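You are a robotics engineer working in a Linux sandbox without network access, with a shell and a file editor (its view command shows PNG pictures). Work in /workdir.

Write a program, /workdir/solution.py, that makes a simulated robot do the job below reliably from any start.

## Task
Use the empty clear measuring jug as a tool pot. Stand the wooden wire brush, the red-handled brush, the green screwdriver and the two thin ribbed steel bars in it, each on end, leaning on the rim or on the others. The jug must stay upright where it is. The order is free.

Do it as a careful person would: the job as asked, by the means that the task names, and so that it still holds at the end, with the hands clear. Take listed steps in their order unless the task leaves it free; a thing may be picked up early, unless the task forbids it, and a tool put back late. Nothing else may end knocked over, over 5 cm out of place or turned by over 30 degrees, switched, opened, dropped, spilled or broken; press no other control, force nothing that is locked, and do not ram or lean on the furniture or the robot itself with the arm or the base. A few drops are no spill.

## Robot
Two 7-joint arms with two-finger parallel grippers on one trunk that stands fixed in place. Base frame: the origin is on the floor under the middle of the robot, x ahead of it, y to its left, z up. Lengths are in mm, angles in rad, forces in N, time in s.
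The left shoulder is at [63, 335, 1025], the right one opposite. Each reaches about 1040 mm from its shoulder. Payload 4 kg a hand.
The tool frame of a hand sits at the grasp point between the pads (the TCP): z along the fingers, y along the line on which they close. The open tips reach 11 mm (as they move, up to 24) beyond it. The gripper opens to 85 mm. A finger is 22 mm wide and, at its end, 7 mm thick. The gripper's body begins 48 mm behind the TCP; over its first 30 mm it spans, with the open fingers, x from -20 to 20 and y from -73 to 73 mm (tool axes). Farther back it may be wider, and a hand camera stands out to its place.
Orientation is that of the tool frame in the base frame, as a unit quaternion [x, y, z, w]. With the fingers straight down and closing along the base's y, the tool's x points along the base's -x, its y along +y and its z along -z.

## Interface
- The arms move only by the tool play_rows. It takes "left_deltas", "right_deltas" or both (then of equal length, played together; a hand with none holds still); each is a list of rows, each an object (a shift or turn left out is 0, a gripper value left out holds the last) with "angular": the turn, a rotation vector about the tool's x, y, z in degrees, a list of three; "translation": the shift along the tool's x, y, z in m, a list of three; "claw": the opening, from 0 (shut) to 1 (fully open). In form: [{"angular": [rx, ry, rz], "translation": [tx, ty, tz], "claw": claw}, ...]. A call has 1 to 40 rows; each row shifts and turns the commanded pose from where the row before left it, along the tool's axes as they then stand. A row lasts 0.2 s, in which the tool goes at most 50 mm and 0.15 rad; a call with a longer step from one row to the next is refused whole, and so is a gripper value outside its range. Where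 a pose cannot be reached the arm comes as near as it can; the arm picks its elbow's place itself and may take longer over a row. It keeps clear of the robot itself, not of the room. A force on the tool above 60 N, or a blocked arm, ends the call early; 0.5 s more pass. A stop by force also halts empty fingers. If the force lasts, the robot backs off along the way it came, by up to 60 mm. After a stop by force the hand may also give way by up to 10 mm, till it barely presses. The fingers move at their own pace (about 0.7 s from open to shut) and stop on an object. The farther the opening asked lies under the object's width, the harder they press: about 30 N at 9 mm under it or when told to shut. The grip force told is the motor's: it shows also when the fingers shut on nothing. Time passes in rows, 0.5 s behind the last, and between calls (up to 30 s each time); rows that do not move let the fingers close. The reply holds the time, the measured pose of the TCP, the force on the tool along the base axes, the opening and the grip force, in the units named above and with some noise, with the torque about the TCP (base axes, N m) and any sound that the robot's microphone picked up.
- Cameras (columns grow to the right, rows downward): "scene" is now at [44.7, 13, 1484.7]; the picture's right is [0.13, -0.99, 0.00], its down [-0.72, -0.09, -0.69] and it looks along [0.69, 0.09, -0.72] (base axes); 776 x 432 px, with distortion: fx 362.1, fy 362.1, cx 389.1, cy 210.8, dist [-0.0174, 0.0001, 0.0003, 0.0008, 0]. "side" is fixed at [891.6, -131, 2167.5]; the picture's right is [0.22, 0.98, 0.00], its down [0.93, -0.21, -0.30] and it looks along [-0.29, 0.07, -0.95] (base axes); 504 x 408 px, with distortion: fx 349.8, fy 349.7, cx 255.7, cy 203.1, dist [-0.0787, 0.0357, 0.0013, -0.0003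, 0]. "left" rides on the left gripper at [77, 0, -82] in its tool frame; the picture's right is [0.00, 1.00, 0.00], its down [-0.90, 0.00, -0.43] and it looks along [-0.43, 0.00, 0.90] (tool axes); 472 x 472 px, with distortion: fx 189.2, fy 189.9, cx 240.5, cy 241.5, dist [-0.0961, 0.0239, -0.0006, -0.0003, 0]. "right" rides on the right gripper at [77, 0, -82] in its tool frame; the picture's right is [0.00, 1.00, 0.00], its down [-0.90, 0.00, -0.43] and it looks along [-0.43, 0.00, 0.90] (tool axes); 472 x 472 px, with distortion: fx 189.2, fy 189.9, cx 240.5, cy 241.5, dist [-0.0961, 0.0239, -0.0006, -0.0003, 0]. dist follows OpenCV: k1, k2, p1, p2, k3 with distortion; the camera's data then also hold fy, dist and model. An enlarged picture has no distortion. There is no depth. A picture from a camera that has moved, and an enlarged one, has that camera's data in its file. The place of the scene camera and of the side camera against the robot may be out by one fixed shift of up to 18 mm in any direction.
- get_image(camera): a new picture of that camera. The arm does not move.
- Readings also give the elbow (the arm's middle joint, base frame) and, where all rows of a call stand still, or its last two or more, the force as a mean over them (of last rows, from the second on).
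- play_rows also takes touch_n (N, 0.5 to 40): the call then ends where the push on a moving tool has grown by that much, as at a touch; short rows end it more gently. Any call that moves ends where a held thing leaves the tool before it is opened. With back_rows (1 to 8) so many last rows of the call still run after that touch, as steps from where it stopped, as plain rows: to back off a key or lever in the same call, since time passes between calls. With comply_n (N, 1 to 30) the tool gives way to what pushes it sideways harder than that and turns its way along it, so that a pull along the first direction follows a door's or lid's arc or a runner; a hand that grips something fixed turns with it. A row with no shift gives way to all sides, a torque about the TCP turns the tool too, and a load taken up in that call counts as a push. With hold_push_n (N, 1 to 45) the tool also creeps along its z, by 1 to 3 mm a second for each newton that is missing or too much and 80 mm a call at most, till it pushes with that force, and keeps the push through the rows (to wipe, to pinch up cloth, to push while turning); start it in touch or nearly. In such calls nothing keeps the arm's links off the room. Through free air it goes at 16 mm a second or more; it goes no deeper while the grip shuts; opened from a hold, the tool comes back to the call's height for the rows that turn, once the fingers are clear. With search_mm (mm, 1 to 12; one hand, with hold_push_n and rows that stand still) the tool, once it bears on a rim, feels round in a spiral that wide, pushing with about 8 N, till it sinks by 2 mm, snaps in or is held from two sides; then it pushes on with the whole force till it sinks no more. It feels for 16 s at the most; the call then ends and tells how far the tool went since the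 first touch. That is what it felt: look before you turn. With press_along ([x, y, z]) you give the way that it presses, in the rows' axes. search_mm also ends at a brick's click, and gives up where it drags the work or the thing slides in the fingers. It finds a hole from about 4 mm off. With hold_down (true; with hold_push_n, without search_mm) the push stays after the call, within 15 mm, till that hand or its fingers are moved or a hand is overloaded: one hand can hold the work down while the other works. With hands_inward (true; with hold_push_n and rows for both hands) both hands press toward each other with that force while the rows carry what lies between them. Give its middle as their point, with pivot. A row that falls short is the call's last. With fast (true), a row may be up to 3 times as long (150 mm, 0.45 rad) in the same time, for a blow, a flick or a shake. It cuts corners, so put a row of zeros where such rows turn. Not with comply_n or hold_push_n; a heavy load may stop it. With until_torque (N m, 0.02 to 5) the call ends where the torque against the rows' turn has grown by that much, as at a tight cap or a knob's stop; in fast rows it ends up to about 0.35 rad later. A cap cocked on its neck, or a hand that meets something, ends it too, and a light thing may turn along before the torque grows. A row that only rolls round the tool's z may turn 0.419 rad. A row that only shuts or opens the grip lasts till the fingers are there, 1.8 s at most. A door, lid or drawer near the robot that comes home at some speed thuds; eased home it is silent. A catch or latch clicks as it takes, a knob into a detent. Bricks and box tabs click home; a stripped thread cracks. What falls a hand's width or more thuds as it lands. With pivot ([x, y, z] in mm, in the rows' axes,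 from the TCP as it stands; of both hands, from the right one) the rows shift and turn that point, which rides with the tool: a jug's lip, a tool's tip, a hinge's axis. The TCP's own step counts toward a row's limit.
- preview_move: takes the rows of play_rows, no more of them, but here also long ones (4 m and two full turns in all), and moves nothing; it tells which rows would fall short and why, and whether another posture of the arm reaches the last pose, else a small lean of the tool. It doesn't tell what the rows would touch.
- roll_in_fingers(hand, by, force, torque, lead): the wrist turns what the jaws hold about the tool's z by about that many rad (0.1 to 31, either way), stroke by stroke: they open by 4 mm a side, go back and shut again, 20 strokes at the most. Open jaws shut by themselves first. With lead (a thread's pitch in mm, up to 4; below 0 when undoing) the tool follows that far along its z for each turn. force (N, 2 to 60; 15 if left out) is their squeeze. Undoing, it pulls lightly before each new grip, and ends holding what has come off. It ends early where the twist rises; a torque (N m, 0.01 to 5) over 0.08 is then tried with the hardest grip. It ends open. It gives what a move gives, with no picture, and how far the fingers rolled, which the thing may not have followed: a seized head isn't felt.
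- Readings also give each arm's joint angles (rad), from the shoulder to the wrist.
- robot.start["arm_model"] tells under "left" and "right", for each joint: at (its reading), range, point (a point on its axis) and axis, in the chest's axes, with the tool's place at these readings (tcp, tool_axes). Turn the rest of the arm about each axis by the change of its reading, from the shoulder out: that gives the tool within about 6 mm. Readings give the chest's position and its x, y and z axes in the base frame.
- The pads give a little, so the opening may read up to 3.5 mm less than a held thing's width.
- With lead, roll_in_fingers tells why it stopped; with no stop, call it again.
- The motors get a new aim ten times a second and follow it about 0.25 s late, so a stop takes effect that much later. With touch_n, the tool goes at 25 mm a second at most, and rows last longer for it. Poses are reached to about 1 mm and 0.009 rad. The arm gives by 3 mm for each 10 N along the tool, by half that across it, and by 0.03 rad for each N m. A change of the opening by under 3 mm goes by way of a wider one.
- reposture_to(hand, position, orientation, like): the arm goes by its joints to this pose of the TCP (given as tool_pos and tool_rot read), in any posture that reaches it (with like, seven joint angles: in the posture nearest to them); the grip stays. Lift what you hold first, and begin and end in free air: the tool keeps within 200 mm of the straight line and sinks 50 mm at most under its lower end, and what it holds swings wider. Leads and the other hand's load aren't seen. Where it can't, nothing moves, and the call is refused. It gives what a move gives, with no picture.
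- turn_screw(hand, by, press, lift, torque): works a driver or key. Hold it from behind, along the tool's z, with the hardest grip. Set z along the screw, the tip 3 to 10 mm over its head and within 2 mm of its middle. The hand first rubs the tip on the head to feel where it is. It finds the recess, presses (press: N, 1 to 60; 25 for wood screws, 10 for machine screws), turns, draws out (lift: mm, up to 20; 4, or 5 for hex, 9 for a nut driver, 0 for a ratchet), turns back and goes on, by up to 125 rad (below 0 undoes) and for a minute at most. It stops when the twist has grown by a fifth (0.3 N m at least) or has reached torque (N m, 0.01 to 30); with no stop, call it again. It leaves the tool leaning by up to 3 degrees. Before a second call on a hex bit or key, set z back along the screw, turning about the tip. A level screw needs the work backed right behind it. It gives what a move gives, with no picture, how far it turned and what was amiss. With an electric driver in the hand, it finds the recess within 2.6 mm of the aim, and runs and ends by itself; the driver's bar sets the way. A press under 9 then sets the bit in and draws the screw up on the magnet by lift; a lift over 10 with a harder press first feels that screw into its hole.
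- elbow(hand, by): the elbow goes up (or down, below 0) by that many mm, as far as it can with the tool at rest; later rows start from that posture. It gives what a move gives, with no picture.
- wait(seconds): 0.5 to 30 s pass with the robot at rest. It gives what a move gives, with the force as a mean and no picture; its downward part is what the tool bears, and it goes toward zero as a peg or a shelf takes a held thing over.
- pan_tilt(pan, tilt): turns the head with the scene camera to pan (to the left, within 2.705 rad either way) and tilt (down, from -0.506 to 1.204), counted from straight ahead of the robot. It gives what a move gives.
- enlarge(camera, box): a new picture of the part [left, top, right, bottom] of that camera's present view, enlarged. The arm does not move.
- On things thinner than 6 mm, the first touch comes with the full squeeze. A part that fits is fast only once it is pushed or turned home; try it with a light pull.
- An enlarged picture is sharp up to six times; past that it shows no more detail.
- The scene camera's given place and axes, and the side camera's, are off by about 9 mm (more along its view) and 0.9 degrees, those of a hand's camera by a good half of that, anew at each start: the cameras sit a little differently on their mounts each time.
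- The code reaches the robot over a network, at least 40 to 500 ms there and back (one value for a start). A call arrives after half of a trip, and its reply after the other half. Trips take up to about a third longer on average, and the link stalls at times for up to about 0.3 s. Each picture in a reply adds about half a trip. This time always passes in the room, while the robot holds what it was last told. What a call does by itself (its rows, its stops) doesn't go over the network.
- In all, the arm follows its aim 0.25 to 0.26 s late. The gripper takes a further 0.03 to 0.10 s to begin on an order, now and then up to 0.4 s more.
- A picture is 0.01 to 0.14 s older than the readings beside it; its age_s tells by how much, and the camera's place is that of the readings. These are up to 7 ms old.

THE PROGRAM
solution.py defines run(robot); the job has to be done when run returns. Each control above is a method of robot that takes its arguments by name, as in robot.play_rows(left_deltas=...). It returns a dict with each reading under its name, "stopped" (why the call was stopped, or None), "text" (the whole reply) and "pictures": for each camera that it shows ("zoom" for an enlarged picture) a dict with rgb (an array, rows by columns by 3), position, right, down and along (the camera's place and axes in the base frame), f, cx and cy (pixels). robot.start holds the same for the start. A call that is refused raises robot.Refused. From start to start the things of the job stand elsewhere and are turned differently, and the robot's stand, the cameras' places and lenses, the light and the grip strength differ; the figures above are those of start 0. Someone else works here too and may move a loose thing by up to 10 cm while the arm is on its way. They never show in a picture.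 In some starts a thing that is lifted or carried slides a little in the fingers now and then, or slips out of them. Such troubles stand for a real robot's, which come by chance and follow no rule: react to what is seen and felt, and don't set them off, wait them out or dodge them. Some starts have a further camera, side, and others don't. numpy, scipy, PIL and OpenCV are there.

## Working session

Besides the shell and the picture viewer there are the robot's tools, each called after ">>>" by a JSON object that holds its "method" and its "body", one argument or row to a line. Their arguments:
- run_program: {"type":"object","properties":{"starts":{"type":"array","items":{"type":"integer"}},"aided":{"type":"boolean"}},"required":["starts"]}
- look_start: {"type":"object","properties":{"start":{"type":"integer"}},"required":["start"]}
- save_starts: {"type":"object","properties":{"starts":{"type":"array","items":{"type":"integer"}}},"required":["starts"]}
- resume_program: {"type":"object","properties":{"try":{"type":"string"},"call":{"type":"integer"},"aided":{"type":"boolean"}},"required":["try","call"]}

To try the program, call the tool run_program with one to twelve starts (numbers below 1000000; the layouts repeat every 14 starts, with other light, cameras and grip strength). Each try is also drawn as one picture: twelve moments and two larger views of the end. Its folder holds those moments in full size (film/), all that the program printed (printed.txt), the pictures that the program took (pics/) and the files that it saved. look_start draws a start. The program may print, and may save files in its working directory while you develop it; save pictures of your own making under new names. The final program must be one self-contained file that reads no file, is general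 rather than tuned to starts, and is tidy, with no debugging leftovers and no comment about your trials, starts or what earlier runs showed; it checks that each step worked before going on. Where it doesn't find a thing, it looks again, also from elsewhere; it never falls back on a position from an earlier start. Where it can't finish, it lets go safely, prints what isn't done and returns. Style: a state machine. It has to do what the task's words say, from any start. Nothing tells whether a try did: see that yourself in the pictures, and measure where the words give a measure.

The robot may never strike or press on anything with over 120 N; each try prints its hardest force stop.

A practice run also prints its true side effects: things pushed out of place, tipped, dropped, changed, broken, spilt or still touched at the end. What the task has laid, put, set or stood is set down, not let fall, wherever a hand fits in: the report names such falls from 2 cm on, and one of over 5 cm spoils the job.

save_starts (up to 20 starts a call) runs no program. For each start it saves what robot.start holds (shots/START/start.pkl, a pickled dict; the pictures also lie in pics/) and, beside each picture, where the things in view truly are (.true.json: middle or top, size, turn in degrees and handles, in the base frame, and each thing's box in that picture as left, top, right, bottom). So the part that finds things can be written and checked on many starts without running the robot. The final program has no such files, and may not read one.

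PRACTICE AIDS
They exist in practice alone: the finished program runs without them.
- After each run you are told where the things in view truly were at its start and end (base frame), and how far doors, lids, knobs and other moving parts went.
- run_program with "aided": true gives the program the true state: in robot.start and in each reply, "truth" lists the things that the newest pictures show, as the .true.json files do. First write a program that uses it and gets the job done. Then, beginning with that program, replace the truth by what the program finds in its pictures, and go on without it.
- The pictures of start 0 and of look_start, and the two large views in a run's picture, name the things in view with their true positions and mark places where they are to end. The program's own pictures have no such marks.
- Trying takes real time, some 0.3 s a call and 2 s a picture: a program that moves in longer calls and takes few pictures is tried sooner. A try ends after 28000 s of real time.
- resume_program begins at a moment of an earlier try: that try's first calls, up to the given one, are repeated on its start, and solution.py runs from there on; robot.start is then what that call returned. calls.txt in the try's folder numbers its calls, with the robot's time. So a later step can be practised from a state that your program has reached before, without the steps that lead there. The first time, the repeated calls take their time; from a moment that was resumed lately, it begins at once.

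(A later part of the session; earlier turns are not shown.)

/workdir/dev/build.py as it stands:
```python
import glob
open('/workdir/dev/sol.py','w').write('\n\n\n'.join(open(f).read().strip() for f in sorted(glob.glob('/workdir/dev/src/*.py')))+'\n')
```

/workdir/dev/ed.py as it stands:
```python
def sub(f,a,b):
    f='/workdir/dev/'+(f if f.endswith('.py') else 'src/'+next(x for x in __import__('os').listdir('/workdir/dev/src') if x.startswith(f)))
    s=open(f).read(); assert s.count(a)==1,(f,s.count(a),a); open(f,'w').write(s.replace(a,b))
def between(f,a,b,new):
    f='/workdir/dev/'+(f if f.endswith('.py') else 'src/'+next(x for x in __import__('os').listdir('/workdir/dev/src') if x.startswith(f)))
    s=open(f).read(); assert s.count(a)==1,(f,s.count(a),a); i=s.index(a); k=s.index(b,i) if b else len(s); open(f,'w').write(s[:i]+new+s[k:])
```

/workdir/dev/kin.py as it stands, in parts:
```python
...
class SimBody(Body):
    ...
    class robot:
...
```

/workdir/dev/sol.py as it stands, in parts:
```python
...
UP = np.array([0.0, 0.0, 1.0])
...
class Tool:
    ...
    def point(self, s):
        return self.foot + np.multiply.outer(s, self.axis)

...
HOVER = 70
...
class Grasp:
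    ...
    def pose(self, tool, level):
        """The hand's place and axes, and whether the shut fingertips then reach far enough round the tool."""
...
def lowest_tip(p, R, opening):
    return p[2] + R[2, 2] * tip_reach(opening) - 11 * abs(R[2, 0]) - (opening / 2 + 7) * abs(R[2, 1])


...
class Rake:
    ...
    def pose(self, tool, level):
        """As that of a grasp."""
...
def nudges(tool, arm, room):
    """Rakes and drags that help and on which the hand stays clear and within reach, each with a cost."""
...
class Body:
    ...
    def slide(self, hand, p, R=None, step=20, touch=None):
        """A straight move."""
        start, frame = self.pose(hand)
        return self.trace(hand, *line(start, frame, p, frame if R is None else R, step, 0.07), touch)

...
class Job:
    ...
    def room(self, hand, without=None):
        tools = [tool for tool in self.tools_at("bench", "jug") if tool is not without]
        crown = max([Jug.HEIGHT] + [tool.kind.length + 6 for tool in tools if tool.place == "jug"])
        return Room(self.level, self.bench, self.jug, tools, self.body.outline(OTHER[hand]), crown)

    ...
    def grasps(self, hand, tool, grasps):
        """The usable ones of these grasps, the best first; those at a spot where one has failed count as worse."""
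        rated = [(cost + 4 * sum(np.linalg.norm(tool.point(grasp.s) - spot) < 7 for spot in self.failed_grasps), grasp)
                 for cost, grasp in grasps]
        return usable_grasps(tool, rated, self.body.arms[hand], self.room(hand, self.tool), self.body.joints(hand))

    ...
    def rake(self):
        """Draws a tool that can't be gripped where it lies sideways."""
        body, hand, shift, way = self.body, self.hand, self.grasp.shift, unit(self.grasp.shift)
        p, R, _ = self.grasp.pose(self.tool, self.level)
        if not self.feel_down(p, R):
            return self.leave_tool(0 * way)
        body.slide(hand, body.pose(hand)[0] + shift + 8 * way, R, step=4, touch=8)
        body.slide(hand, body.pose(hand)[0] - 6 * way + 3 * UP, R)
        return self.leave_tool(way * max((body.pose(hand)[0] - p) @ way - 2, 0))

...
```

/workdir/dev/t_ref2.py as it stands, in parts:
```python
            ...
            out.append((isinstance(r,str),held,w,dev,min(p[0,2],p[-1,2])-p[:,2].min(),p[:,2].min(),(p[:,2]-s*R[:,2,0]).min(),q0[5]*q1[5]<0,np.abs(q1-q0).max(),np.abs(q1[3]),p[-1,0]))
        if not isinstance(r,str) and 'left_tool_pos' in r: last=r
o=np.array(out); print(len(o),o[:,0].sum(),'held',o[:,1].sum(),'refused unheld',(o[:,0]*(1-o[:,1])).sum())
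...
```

```bash
cd /workdir/dev; cat slipv.py; python slip.py f /tmp/slip2.txt > /tmp/slip3.txt; python slipv.py /tmp/slip3.txt
```

```text
from slip import *
ims=[]
for case in [int(l.split()[0]) for l in open(sys.argv[1]) if 'FAIL' in l][:16]:
    j=Slip(case); j.survey(); t=j.target; c=(t.point(t.kind.length/2)+j.jug.base)/2; S=.75; N=400
    xy=np.dstack(np.meshgrid((N/2-np.arange(N))/S+c[0],(N/2-np.arange(N))/S+c[1],indexing='ij'))
    h=sum((j.bench.clearance(np.dstack([xy,np.full((N,N),j.level+z)]))<0)*8 for z in range(4,260,8))
    im=cv2.applyColorMap(h.clip(0,255).astype(np.uint8),cv2.COLORMAP_JET); im[h==0]=200
    P=lambda p:(int(N/2-(p[1]-c[1])*S),int(N/2-(p[0]-c[0])*S))
    cv2.circle(im,P(j.jug.base),int(60*S),(255,255,255),2); cv2.line(im,P(j.jug.base+60*heading(j.jug.handle)),P(j.jug.base+100*heading(j.jug.handle)),(255,255,255),8)
    for u in j.tools:
        for p,r in zip(*u.balls()): cv2.circle(im,P(p),max(1,int(r*S)),(255,0,255) if u is t else (0,110,0) if u.place=='jug' else (60,60,60),-1)
    cv2.putText(im,f'{case} x{c[0]:.0f} y{c[1]:.0f}',(4,N-8),0,.6,(0,0,0),2); ims.append(im)
ims+=[ims[0]*0]*(-len(ims)%5)
cv2.imwrite('/workdir/pics/a.png',np.vstack([np.hstack(ims[i:i+5]) for i in range(0,len(ims),5)]))
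```

View /workdir/pics/a.png

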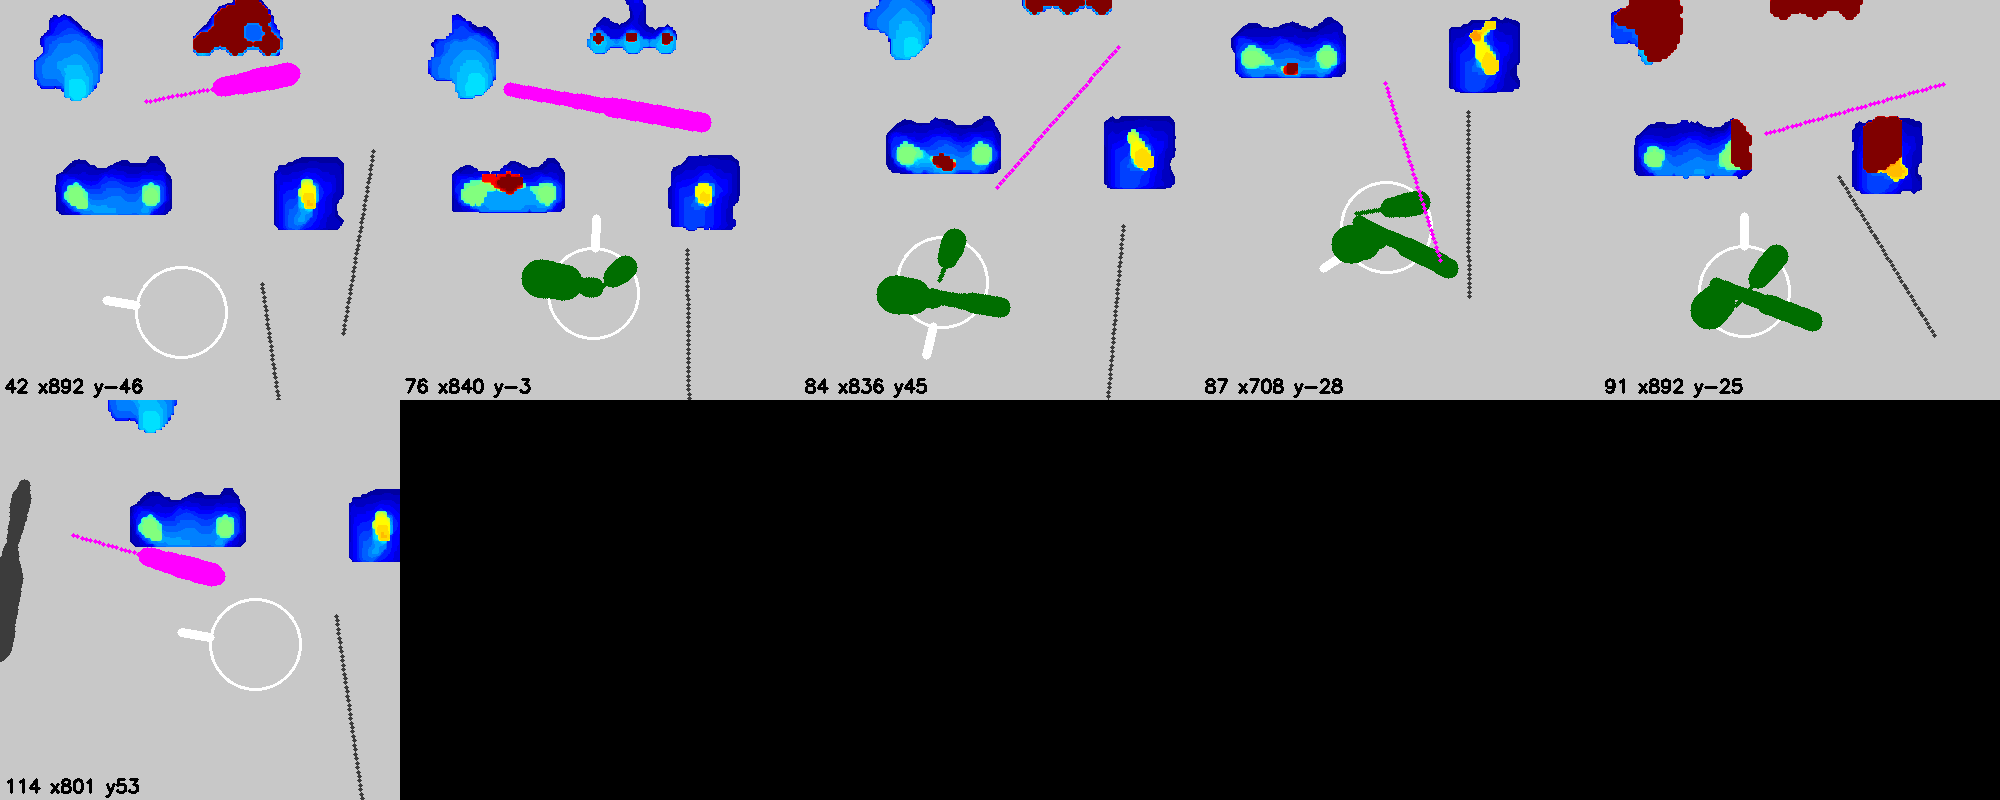

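```bash
cd /workdir/dev; cat > exp_nudge.py <<'EOF'
from dbg import *
class Exp(Dbg):
    def plan_taking(s,hands,direct):
        t=s.tool
        if t.attempts or not direct: return super().plan_taking(hands,direct)
        A=sol.awkwardness; sol.awkwardness=lambda tool,shifts,arm,room: np.abs(np.linalg.norm(shifts,axis=1)-80)+.1*shifts[:,0]*np.sign(tool.point(125)[0]-700)
        want=Rake if s.tools.index(t)==s.rake_i else Drag
        try:
            for h in hands:
                moves=[m for m in nudges(t,s.body.arms[h],s.room(h,t)) if isinstance(m[1],want)]
                for cost,move,postures in s.grasps(h,t,moves):
                    print(t.kind.name,move); s.c0=t.point(t.kind.length/2); return h,t,move,postures,False
        finally: sol.awkwardness=A
        return super().plan_taking(hands,direct)
    def leave_tool(s,shift):
        r=super().leave_tool(shift)
        if not isinstance(s.grasp,Grasp): print('  meant',shift,'seen',s.tool.point(s.tool.kind.length/2)-s.c0,s.tool.place)
        return r
def run(robot):
    j=Exp(robot); j.rake_i=int(robot.start['left_tool_pos'][0]*10)%5
    try: j.run()
    except Exception: print(traceback.format_exc()[-700:])
EOF
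cat > ../solution.py <<'EOF'
import sys; sys.path.insert(0,'/workdir/dev')
from exp_nudge import run
EOF
python slip.py 0 120 > /tmp/slip.txt; grep -E 'FAIL|\[|of' /tmp/slip.txt
```

```text
0 ok k4 m[-12.  89.] x715 hd6 cpu7 V lS~D lScr
1 ok k2 m[   7. -214.] x692 hd119 cpu13 V rW~D rWcr
2 ok k4 m[-86. 270.] x701 hd33 cpu4 V lScr
3 ok k4 m[ 22. 279.] x694 hd-150 cpu2 V lScr
4 ok k3 m[-135. -110.] x580 hd-71 cpu4 V rScr
5 ok k3 m[ 46. 154.] x741 hd-69 cpu3 V lScr
6 ok k4 m[ 156. -105.] x898 hd11 cpu10 V rS~G rS~D rSc[The step CARRY was cut short: ]!cr
7 ok k4 m[-94. 283.] x676 hd2 cpu3 V lScr
8 ok k3 m[159. -10.] x766 hd-75 cpu7 V lS~D lScr
9 ok k2 m[-54. 224.] x638 hd-79 cpu10 V lW~D lWcr
10 ok k3 m[ 74. 277.] x818 hd54 cpu5 V lS~D lScr
11 ok k0 m[186. 251.] x809 hd25 cpu8 V rS~D lG~D lGcr
12 ok k3 m[-81. 111.] x646 hd-118 cpu4 V lScr
13 ok k4 m[-65. 276.] x619 hd30 cpu3 V lScr
14 ok k0 m[ -39. -193.] x749 hd-153 cpu3 V rGcr
15 ok k4 m[-104.  -52.] x567 hd-101 cpu8 V rS~D rScr
16 ok k2 m[-61. -60.] x654 hd-44 cpu11 V rW~D rWcr
17 ok k3 m[116. 186.] x810 hd133 cpu6 V lS~D lScr
18 ok k4 m[ -29. -147.] x713 hd30 cpu4 V rScr
19 ok k2 m[134. -65.] x904 hd22 cpu10 V rW~D rWcr
20 ok k4 m[83. 42.] x690 hd-69 cpu5 V lScr
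21 ok k1 m[243. 208.] x935 hd-116 cpu6 V lR~K lR~D lRcr
22 ok k3 m[ 49. -79.] x793 hd-160 cpu6 V rS~D rScr
23 ok k0 m[ 51. 254.] x673 hd170 cpu6 V rS~D lGcr
24 ok k1 m[107. 215.] x834 hd159 cpu2 V lRcr
25 ok k2 m[  37. -307.] x721 hd128 cpu3 V rWcr
26 ok k4 m[-165.   -8.] x622 hd-13 cpu5 V lScr
27 ok k0 m[ 48. 146.] x720 hd-19 cpu10 V rS~D rS~D lG~D lGcr
28 ok k3 m[-137.  249.] x578 hd-65 cpu4 V lScr
29 ok k4 m[-63.  58.] x631 hd86 cpu3 V lScr
30 ok k0 m[-93.  44.] x649 hd-146 cpu4 V lGcr
31 ok k2 m[144. 291.] x914 hd109 cpu7 V lW~K lWcr
32 ok k4 m[ 24. 231.] x630 hd-33 cpu3 V lScr
33 ok k4 m[ 29. -80.] x721 hd-170 cpu8 V lS~D lScr
34 ok k0 m[  99. -100.] x843 hd-125 cpu3 V rGcr
35 ok k0 m[200. 149.] x823 hd58 cpu8 V rS~D lG~D lGcr
36 ok k1 m[-87. 160.] x640 hd-123 cpu2 V lRcr
37 ok k0 m[ 151. -205.] x835 hd88 cpu5 V rG~D rGcr
38 ok k1 m[ -1. 260.] x787 hd-131 cpu3 V lRcr
39 ok k4 m[ 40. 313.] x712 hd-120 cpu3 V lScr
40 ok k2 m[-106. -297.] x609 hd22 cpu2 V rWcr
41 ok k3 m[ 100. -135.] x794 hd-175 cpu5 V rS~D rScr
42 FAIL k0 m[299. -51.] x1041 hd-79 cpu26 V lRcr rWcr rS~D rScr rScr
43 ok k2 m[-116.  -72.] x655 hd-89 cpu3 V rWcr
44 ok k3 m[-10. 181.] x596 hd-10 cpu4 V lScr
45 ok k4 m[ 115. -273.] x807 hd-133 cpu6 V rS~D rScr
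46 ok k2 m[  36. -205.] x779 hd-90 cpu7 V rW~D rWcr
47 ok k0 m[ 104. -208.] x727 hd157 cpu6 V rS~D rGcr
48 ok k0 m[-117. -157.] x610 hd138 cpu5 V rGcr
49 ok k0 m[ -58. -308.] x626 hd-155 cpu3 V rGcr
50 ok k3 m[ 19. 241.] x807 hd23 cpu2 V lScr
51 ok k1 m[ -18. -185.] x654 hd178 cpu2 V rRcr
52 ok k4 m[-187.  -96.] x529 hd2 cpu5 V rScr
53 ok k3 m[-41. 150.] x653 hd-143 cpu4 V lScr
54 ok k1 m[125. 242.] x867 hd139 cpu3 V lRcr
55 ok k4 m[-123.  195.] x648 hd15 cpu3 V lScr
56 ok k1 m[269. 114.] x876 hd-5 cpu6 V rR~D lRcr
57 ok k0 m[ 76. 186.] x768 hd-18 cpu7 V lS~D lG~D lGcr
58 ok k2 m[104. -95.] x847 hd75 cpu8 V rW~D rWcr
59 ok k3 m[ 46. 111.] x669 hd2 cpu6 V lS~D lScr
60 ok k0 m[ 145. -163.] x872 hd-11 cpu5 V rG~D rGcr
61 ok k2 m[  37. -245.] x721 hd-104 cpu3 V rWcr
62 ok k2 m[  -0. -275.] x787 hd104 cpu7 V rW~D rWcr
63 ok k2 m[ 37. 117.] x709 hd133 cpu5 V lWcr
64 ok k2 m[-95. -15.] x620 hd115 cpu5 V lWcr
65 ok k0 m[-144.  164.] x550 hd1 cpu8 V lG~D rGcr
66 ok k4 m[ -14. -137.] x728 hd121 cpu5 V rS~D rScr
67 ok k3 m[-152. -110.] x618 hd111 cpu5 V rScr
68 ok k2 m[ 147. -200.] x753 hd-134 cpu4 V rWcr
69 ok k0 m[ 215. -147.] x906 hd-37 cpu11 V lS~D lG~G lG~D rGcr
70 ok k3 m[  -9. -194.] x734 hd75 cpu4 V rScr
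71 ok k4 m[ 68. 218.] x690 hd14 cpu3 V lScr
72 ok k4 m[ -32. -154.] x695 hd-153 cpu4 V rScr
73 ok k4 m[-49. 139.] x635 hd-4 cpu3 V lScr
74 ok k0 m[   1. -322.] x788 hd-79 cpu5 V rG~D rGcr
75 ok k3 m[140. 202.] x812 hd-113 cpu6 V lS~K lScr
76 FAIL k2 m[250. -19.] x965 hd-100 cpu13 V rScr rScr
77 ok k0 m[-75. 161.] x619 hd-71 cpu6 V lG~D lGcr
78 ok k3 m[-156.  159.] x586 hd137 cpu4 V lScr
79 ok k0 m[-75.  74.] x695 hd-136 cpu7 V rS~D lGcr
80 ok k4 m[  46. -262.] x652 hd56 cpu4 V rScr
81 ok k0 m[122.  86.] x814 hd16 cpu9 V lS~D lG~D rGcr
82 ok k3 m[  84. -105.] x827 hd-6 cpu17 V rS~G rScr rS~G rS~D rScr
83 ok k3 m[  25. -272.] x648 hd50 cpu3 V rScr
84 FAIL k3 m[ 219. -154.] x946 hd-41 cpu8 V rScr
85 ok k3 m[ -63. -107.] x621 hd-170 cpu4 V rScr
86 ok k4 m[105. 209.] x893 hd134 cpu6 V lS~D lScr
87 FAIL k3 m[ 73. -35.] x745 hd17 cpu16 V rS~D rS~G rScr
88 ok k2 m[ -70. -242.] x645 hd-111 cpu3 V rWcr
89 ok k4 m[ -4. 310.] x691 hd54 cpu4 V lScr
90 ok k3 m[195. 213.] x938 hd-176 cpu6 V lS~D lScr
91 FAIL k3 m[ 243. -149.] x1013 hd106 cpu11 V rS~D rScr
92 ok k2 m[149.  77.] x755 hd120 cpu5 V lWcr
93 ok k4 m[-48. -81.] x644 hd-9 cpu3 V rScr
94 ok k0 m[-70. 127.] x673 hd-156 cpu4 V lGcr
95 ok k2 m[  53. -273.] x675 hd150 cpu3 V rWcr
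96 ok k4 m[ -19. -216.] x708 hd177 cpu4 V rScr
97 ok k0 m[113. 242.] x797 hd12 cpu5 V lG~D lGcr
98 ok k1 m[-150.  264.] x638 hd12 cpu3 V lRcr
99 ok k4 m[129. -58.] x801 hd112 cpu7 V lS~D lScr
100 ok k3 m[-124.  -88.] x591 hd16 cpu4 V rScr
101 ok k1 m[-87. 298.] x608 hd-46 cpu3 V lRcr
102 ok k2 m[ -76. -181.] x666 hd-38 cpu3 V rWcr
103 ok k2 m[ 20. 124.] x790 hd-50 cpu10 V lW~D lWcr
104 ok k3 m[196.  87.] x802 hd-87 cpu11 V lS~G lS~K lS~D lScr
105 ok k1 m[-16. 161.] x676 hd-174 cpu3 V lRcr
106 ok k2 m[ 57. 150.] x801 hd20 cpu10 V lW~D lWcr
107 ok k0 m[122.  -6.] x744 hd-65 cpu5 V rS~D rGcr
108 ok k0 m[-73. -82.] x654 hd127 cpu6 V lG~D lGcr
109 ok k2 m[ 70. 261.] x755 hd-72 cpu9 V lW~D lWcr
110 ok k2 m[ 18. 299.] x806 hd25 cpu9 V lW~D lWcr
111 ok k2 m[100. 181.] x772 hd-122 cpu11 V lW~D lWcr
112 ok k0 m[ 159. -230.] x874 hd6 cpu6 V rG~D lGcr
113 ok k1 m[169. 111.] x864 hd-127 cpu10 V lR~K lR~D lRcr
114 FAIL k0 m[118. 147.] x860 hd-106 cpu30 V lRcr rWcr rS~D rScr rScr
115 ok k3 m[128. 137.] x898 hd-117 cpu11 V lS~G lS~K lS~D lScr
116 ok k1 m[-51. 113.] x555 hd-16 cpu7 V rR~D lRcr
117 ok k0 m[126. 194.] x818 hd130 cpu6 V lS~D lGcr
118 ok k1 m[-18. 213.] x726 hd-117 cpu3 V lRcr
119 ok k2 m[ -28. -283.] x594 hd52 cpu3 V rWcr
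114 of 120
```

>>> {"method": "run_program", "body": {
  "starts": [56,59,62],
  "aided": true
}}

```text
start 56: the program ran to its end; ended at 666 s after 297 calls; force stops 0; side effects: none; picture: runs/026_start56/film.png
truly, at the start (base frame, mm): wire brush middle [728.0, -376.0, 920.0], turned 155.0 degrees; measuring jug middle [716.0, 77.0, 972.0], turned 2.0 degrees; grease brush middle [573.0, 475.0, 908.0], turned -80.0 degrees; cross screwdriver middle [817.0, 412.0, 915.0], turned 173.0 degrees; ribbed cross bar middle [649.0, -255.0, 904.0], turned 178.0 degrees; ribbed cross bar middle [603.0, -165.0, 904.0], turned 10.0 degrees
truly, at the end (base frame, mm): wire brush middle [684.0, 47.0, 1034.0], turned -119.0 degrees; measuring jug middle [716.0, 76.0, 972.0], turned 2.0 degrees; grease brush middle [682.0, 109.0, 1013.0], turned 125.0 degrees; cross screwdriver middle [727.0, 66.0, 1005.0], turned 137.0 degrees; ribbed cross bar middle [715.0, 30.0, 1027.0], turned -73.0 degrees; ribbed cross bar middle [668.0, 77.0, 1005.0], turned 6.0 degrees; spattered gas nozzle middle [848.0, -140.0, 1022.0], turned 0.0 degrees; rebar offcut middle [735.0, 560.0, 912.0], turned -93.0 degrees; rebar offcut middle [757.0, 560.0, 912.0], turned -91.0 degrees; offcut tin middle [768.0, 560.0, 925.0], turned -90.0 degrees; bending pin middle [848.0, 170.0, 965.0], turned 0.0 degrees; steel test coupon middle [628.0, -500.0, 905.0], turned -80.0 degrees; rebar offcut middle [779.0, 560.0, 912.0], turned -89.0 degrees; left workbench drawer middle [695.0, 404.0, 778.0], slid to 0.0 (shut 0.0, open 415.0); rebar offcut middle [801.0, 560.0, 912.0], turned -87.0 degrees; steel test coupon middle [718.0, -500.0, 905.0], turned -97.0 degrees
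truly, parts that move: left workbench drawer slides from 0 (shut) to 415 (open) mm: 0 at the start, 0 to 0 on the way, 0 at the end; vice jaw slides from 0 (shut) to 80 (open) mm: -0 at the start, -0 to -0 on the way, -0 at the end; vice screw bar turns from 0 (shut) to 200 (open) degrees: -0 at the start, -0 to -0 on the way, -0 at the end; parts scale tare button slides from 0 (shut) to 2 (open) mm: -0 at the start, -0 to -0 on the way, -0 at the end; right workbench drawer slides from 0 (shut) to 415 (open) mm: 0 at the start, 0 to 0 on the way, 0 at the end; bench grinder switch turns from -7 (shut) to 7 (open) degrees: -7 at the start, -7 to -7 on the way, -7 at the end; bench grinder wheels turns from 0 (shut) to 180 (open) degrees: 0 at the start, 0 to 0 on the way, 0 at the end
green screwdriver Drag(s=np.float64(15.0), shift=array([-79.3,  10.2,  -0. ]), bearing=0, pitch=60)
  meant [-79.3  10.2  -0. ] seen [-68.5   9.7  -1.3] bench
red-handled brush Drag(s=np.float64(15.0), shift=array([ 14.7, -78.6,  -0. ]), bearing=-20, pitch=60)
  meant [ 14.7 -78.6  -0. ] seen [ 18.6 -73.8   0. ] bench
wire brush Drag(s=np.float64(15.0), shift=array([-72.5,  33.9,  -0. ]), bearing=-40, pitch=60)
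  meant [-72.5  33.9  -0. ] seen [-73.7  34.8   2.6] bench
steel bar Drag(s=np.float64(15.0), shift=array([80. , -1.1, -0. ]), bearing=-40, pitch=60)
  meant [80.  -1.1 -0. ] seen [83.5 -2.5  0. ] bench
steel bar Rake(s=125, shift=array([ 14.1, -78.7,   0. ]), pitch=85)
  meant [ 14.1 -78.3   0. ] seen [ 14.3 -72.3   0.1] bench
All five tools stand in the jug.

start 59: the program ran to its end; ended at 632 s after 296 calls; force stops 0; side effects: none; picture: runs/026_start59/film.png
truly, at the start (base frame, mm): wire brush middle [669.0, -465.0, 920.0], turned -178.0 degrees; measuring jug middle [696.0, 44.0, 972.0], turned 35.0 degrees; grease brush middle [694.0, 316.0, 908.0], turned 84.0 degrees; cross screwdriver middle [813.0, 310.0, 915.0], turned 93.0 degrees; ribbed cross bar middle [721.0, -390.0, 904.0], turned -177.0 degrees; ribbed cross bar middle [668.0, -114.0, 904.0], turned -163.0 degrees
truly, at the end (base frame, mm): wire brush middle [671.0, 16.0, 1024.0], turned -116.0 degrees; measuring jug middle [696.0, 44.0, 972.0], turned 35.0 degrees; grease brush middle [655.0, 42.0, 1007.0], turned -128.0 degrees; cross screwdriver middle [713.0, 36.0, 1005.0], turned 153.0 degrees; ribbed cross bar middle [674.0, 69.0, 1013.0], turned 146.0 degrees; ribbed cross bar middle [708.0, -4.0, 1025.0], turned -62.0 degrees; spattered gas nozzle middle [898.0, -190.0, 1022.0], turned 0.0 degrees; rebar offcut middle [785.0, 510.0, 912.0], turned -93.0 degrees; rebar offcut middle [807.0, 510.0, 912.0], turned -91.0 degrees; offcut tin middle [818.0, 510.0, 925.0], turned -90.0 degrees; steel test coupon middle [678.0, -550.0, 905.0], turned -80.0 degrees; left workbench drawer middle [745.0, 354.0, 778.0], slid to 0.0 (shut 0.0, open 415.0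); vice jaw middle [558.0, 710.0, 970.0], slid to -0.0 (shut 0.0, open 80.0); rebar offcut middle [829.0, 510.0, 912.0], turned -89.0 degrees
truly, parts that move: left workbench drawer slides from 0 (shut) to 415 (open) mm: 0 at the start, 0 to 0 on the way, 0 at the end; vice jaw slides from 0 (shut) to 80 (open) mm: -0 at the start, -0 to -0 on the way, -0 at the end; vice screw bar turns from 0 (shut) to 200 (open) degrees: -0 at the start, -0 to -0 on the way, -0 at the end; right workbench drawer slides from 0 (shut) to 415 (open) mm: 0 at the start, 0 to 0 on the way, 0 at the end; bench grinder switch turns from -7 (shut) to 7 (open) degrees: -7 at the start, -7 to -7 on the way, -7 at the end; bench grinder wheels turns from 0 (shut) to 180 (open) degrees: 0 at the start, 0 to 0 on the way, 0 at the end; parts scale tare button slides from 0 (shut) to 2 (open) mm: -0 at the start, -0 to -0 on the way, -0 at the end
green screwdriver Drag(s=np.float64(15.0), shift=array([  2.8, -80. ,   0. ]), bearing=20, pitch=60)
  meant [  2.8 -80.    0. ] seen [-17.3 -89.4   2. ] bench
red-handled brush Drag(s=np.float64(15.0), shift=array([10.4, 79.3,  0. ]), bearing=-100, pitch=60)
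  meant [10.4 79.3  0. ] seen [ 9.6 85.4 -0. ] bench
wire brush Drag(s=np.float64(54.333333333333336), shift=array([80. ,  2.6,  0. ]), bearing=-40, pitch=60)
  meant [80.   2.6  0. ] seen [78.5  3.5  1.3] bench
steel bar Rake(s=155, shift=array([ 24.3, -76.2,   0. ]), pitch=46)
  meant [ 24.6 -77.1   0. ] seen [ 26.  -73.3   1.9] bench
steel bar Drag(s=np.float64(15.0), shift=array([59.9,  2.8,  0. ]), bearing=0, pitch=60)
  meant [59.9  2.8  0. ] seen [63.6 -1.3 -0.5] bench
All five tools stand in the jug.

start 62: the program ran to its end; ended at 572 s after 260 calls; force stops 0; side effects: none; picture: runs/026_start62/film.png
truly, at the start (base frame, mm): wire brush middle [652.0, -175.0, 920.0], turned 176.0 degrees; measuring jug middle [729.0, 6.0, 972.0], turned -4.0 degrees; grease brush middle [717.0, 319.0, 908.0], turned -18.0 degrees; cross screwdriver middle [553.0, 224.0, 915.0], turned 80.0 degrees; ribbed cross bar middle [625.0, -370.0, 904.0], turned 153.0 degrees; ribbed cross bar middle [650.0, -120.0, 904.0], turned 0.0 degrees
truly, at the end (base frame, mm): wire brush middle [691.0, -23.0, 1038.0], turned -127.0 degrees; measuring jug middle [729.0, 6.0, 972.0], turned -4.0 degrees; grease brush middle [693.0, 37.0, 1012.0], turned 123.0 degrees; cross screwdriver middle [735.0, -15.0, 1005.0], turned 150.0 degrees; ribbed cross bar middle [674.0, -2.0, 1017.0], turned -173.0 degrees; ribbed cross bar middle [681.0, 7.0, 1005.0], turned -8.0 degrees; steel test coupon middle [628.0, -500.0, 905.0], turned -80.0 degrees; spattered gas nozzle middle [848.0, -140.0, 1022.0], turned 0.0 degrees; bending pin middle [848.0, 170.0, 965.0], turned 0.0 degrees; steel test coupon middle [718.0, -500.0, 905.0], turned -97.0 degrees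; bending pin middle [848.0, 70.0, 965.0], turned 0.0 degrees; rebar offcut middle [760.0, 550.0, 912.0], turned -78.0 degrees; left workbench drawer middle [695.0, 404.0, 778.0], slid to 0.0 (shut 0.0, open 415.0); right workbench drawer middle [695.0, -404.0, 778.0], slid to 0.0 (shut 0.0, open 415.0); rebar offcut middle [781.0, 555.0, 912.0], turned -76.0 degrees; offcut tin middle [793.0, 558.0, 925.0], turned -75.0 degrees
truly, parts that move: left workbench drawer slides from 0 (shut) to 415 (open) mm: 0 at the start, 0 to 0 on the way, 0 at the end; vice jaw slides from 0 (shut) to 80 (open) mm: -0 at the start, -0 to -0 on the way, -0 at the end; vice screw bar turns from 0 (shut) to 200 (open) degrees: -0 at the start, -0 to -0 on the way, -0 at the end; parts scale tare button slides from 0 (shut) to 2 (open) mm: -0 at the start, -0 to -0 on the way, -0 at the end; right workbench drawer slides from 0 (shut) to 415 (open) mm: 0 at the start, 0 to 0 on the way, 0 at the end; bench grinder switch turns from -7 (shut) to 7 (open) degrees: -7 at the start, -7 to -7 on the way, -7 at the end; bench grinder wheels turns from 0 (shut) to 180 (open) degrees: 0 at the start, 0 to 0 on the way, 0 at the end
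green screwdriver Drag(s=np.float64(73.0), shift=array([16.7, 78.2, -0. ]), bearing=-100, pitch=60)
  meant [16.7 78.2 -0. ] seen [ 5.8 22.2 -1. ] bench
red-handled brush Drag(s=np.float64(15.0), shift=array([-76.7,  22.9,  -0. ]), bearing=-100, pitch=60)
  meant [-76.7  22.9  -0. ] seen [-72.8  20.   -0.1] bench
wire brush Drag(s=np.float64(15.0), shift=array([79.8, -6.2,  0. ]), bearing=40, pitch=60)
  meant [ 0. -0.  0.] seen [ 0.7 -0.5  3. ] bench
steel bar Rake(s=125, shift=array([  1.3, -80. ,   0. ]), pitch=37)
  meant [  1.3 -80.7   0. ] seen [ -2.8 -71.   -0.2] bench
steel bar Drag(s=np.float64(15.0), shift=array([ 71.8, -35.3,   0. ]), bearing=-60, pitch=60)
  meant [ 71.8 -35.3   0. ] seen [ 71.8 -35.3   0. ] bench
All five tools stand in the jug.
```

```bash
cd /workdir/runs; grep -n -A7 '== DRAG' 026_start62/log.txt | cut -c1-170 | sed -n 17,40p; grep -h '!!' 026*/log.txt; grep -h -A5 '== DRAG' 026*/log.txt | grep -o 'play[0-9]* t[0-9.]* . p.* F[0-9.]* w[0-9.]*' | awk '{print $1,$(NF-1)}' | tr '\n' ' '
```

```text
81-== CHOOSE t180.0 cpu43
--
133:== DRAG t263.9 cpu52
134-   122 play2 t265.7 r p[ 773.4 -184.  1038.1] F0.7 w0.0 q[ 0.2  0.7  0.2  0.9 -0.5  1.1  0.8]
135-   123 play15 t269.2 r p[ 773.7 -182.9  980.6] F1.3 w0.0 q[ 0.2  0.8  0.2  1.1 -0.6  1.   0.9]
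136-   124 play36 t277.0 r p[ 772.9 -183.7  940.8] F2.1 w0.0 q[ 0.2  0.8  0.2  1.1 -0.6  0.9  0.9]
137-   125 play9 t279.5 r p[ 773.1 -183.9 1009.6] F1.4 w0.0 q[ 0.2  0.8  0.2  1.  -0.5  1.   0.9]
138-  lying wire :bench c[ 656.1 -175.7  930.9] yaw174 err[ 4.1 -0.7 10.9] z[900.0, 940.0] seen 00 99
139-  lying steel:bench c[ 651.3 -119.9  904.4] yaw-180 err[1.3 0.1 0.4] z[900.0, 907.0] seen 68 99
140-  lying steel:bench c[ 626.8 -368.2  904.4] yaw152 err[1.8 1.8 0.4] z[900.0, 907.0] seen 00 99
--
248:== DRAG t468.6 cpu77
249-   215 play2 t470.2 r p[ 722.2 -415.2 1004.4] F0.8 w0.0 q[ 0.1  0.7  0.   1.1  0.5  1.2 -1.3]
250-   216 play15 t473.8 r p[ 722.7 -416.1  945.6] F0.8 w0.0 q[ 0.1  0.8  0.   1.2  0.5  1.  -1.4]
251-   217 play35 t477.2 r p[ 722.6 -416.   933.4] F0.5 w0.0 q[ 0.1  0.8  0.   1.2  0.5  1.  -1.4] STOP stopped in row 14 (right hand): the force on the tool changed by a
252-   218 play23 t482.3 r p[ 793.8 -450.3  933.2] F9.1 w0.0 q[ 0.   1.   0.   0.8  0.5  1.1 -1.2]
253-   219 play9 t484.7 r p[ 793.6 -452.   995.1] F1.0 w0.0 q[ 0.   0.9  0.   0.6  0.4  1.3 -1.1]
254-  lying steel:bench c[ 697.1 -404.5  904.4] yaw154 err[ 1.1 -0.5  0.4] z[900.0, 907.0] seen 00 99
255-== CHOOSE t484.7 cpu78
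!! All five tools stand in the jug.
!! All five tools stand in the jug.
!! All five tools stand in the jug.
play2 F0.5 play15 F0.9 play35 F1.6 play23 F8.3 play9 F0.6 play2 F0.9 play15 F0.3 play37 F0.6 play22 F7.0 play9 F0.9 play2 F1.1 play15 F0.6 play35 F1.3 play23 F7.4 play9 F0.6 play2 F1.3 play15 F1.1 play35 F0.6 play23 F7.8 play9 F0.9 play2 F1.0 play15 F1.4 play35 F1.3 play23 F8.3 play9 F0.9 play2 F0.6 play15 F0.3 play36 F0.9 play23 F7.6 play9 F0.5 play2 F1.0 play15 F0.5 play36 F0.2 play23 F8.1 play9 F1.0 play2 F0.7 play15 F1.0 play35 F1.8 play18 F7.4 play9 F1.1 play2 F1.4 play15 F0.8 play35 F1.3 play22 F7.6 play9 F0.8 play2 F0.9 play15 F0.9 play36 F1.1 play23 F8.7 play9 F0.8 play2 F0.7 play15 F1.3 play36 F2.1 play9 F1.4 play2 F0.8 play15 F0.8 play35 F0.5 play23 F9.1 play9 F1.0 
```

```bash
cd /workdir/dev; cat > /tmp/e2.py <<'EOF'
from ed import *
sub('70','''        p, R, _ = self.grasp.pose(self.tool, self.level)
        body.slide(hand, p + UP * HOVER, R)
        if (body.slide(hand, p + UP * 12, R, step=4, touch=4)
                or not body.slide(hand, p - UP * 30, R, step=1.2, touch=2.5)):
''','''        p, R, _ = self.grasp.pose(self.tool, self.level)
        height = lowest_tip(p, R, 0) - self.level
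        body.slide(hand, p + UP * HOVER, R)
        if (body.slide(hand, p + UP * 12, R, step=4, touch=4)
                or not body.slide(hand, p - UP * (height + 8), R, step=1.2, touch=2.5)):
''')
EOF
PYTHONPATH=. python /tmp/e2.py; python build.py; python kin.py all 0,1 q | cut -c1-200; awk 'length>120' sol.py; python -m pyflakes sol.py 2>&1 | head; cp sol.py ../solution.py; cp sol.py sol027.py
```

```text
12/1 ok t315 len10 fl1 hi19 off0 cpu16 c[3, 6, 4, 2, 6] V lGcr lRcr rWc[The step CARRY was cut short: ]!cr rScr rScr
24 of 24
python3.13: No module named pyflakes
```

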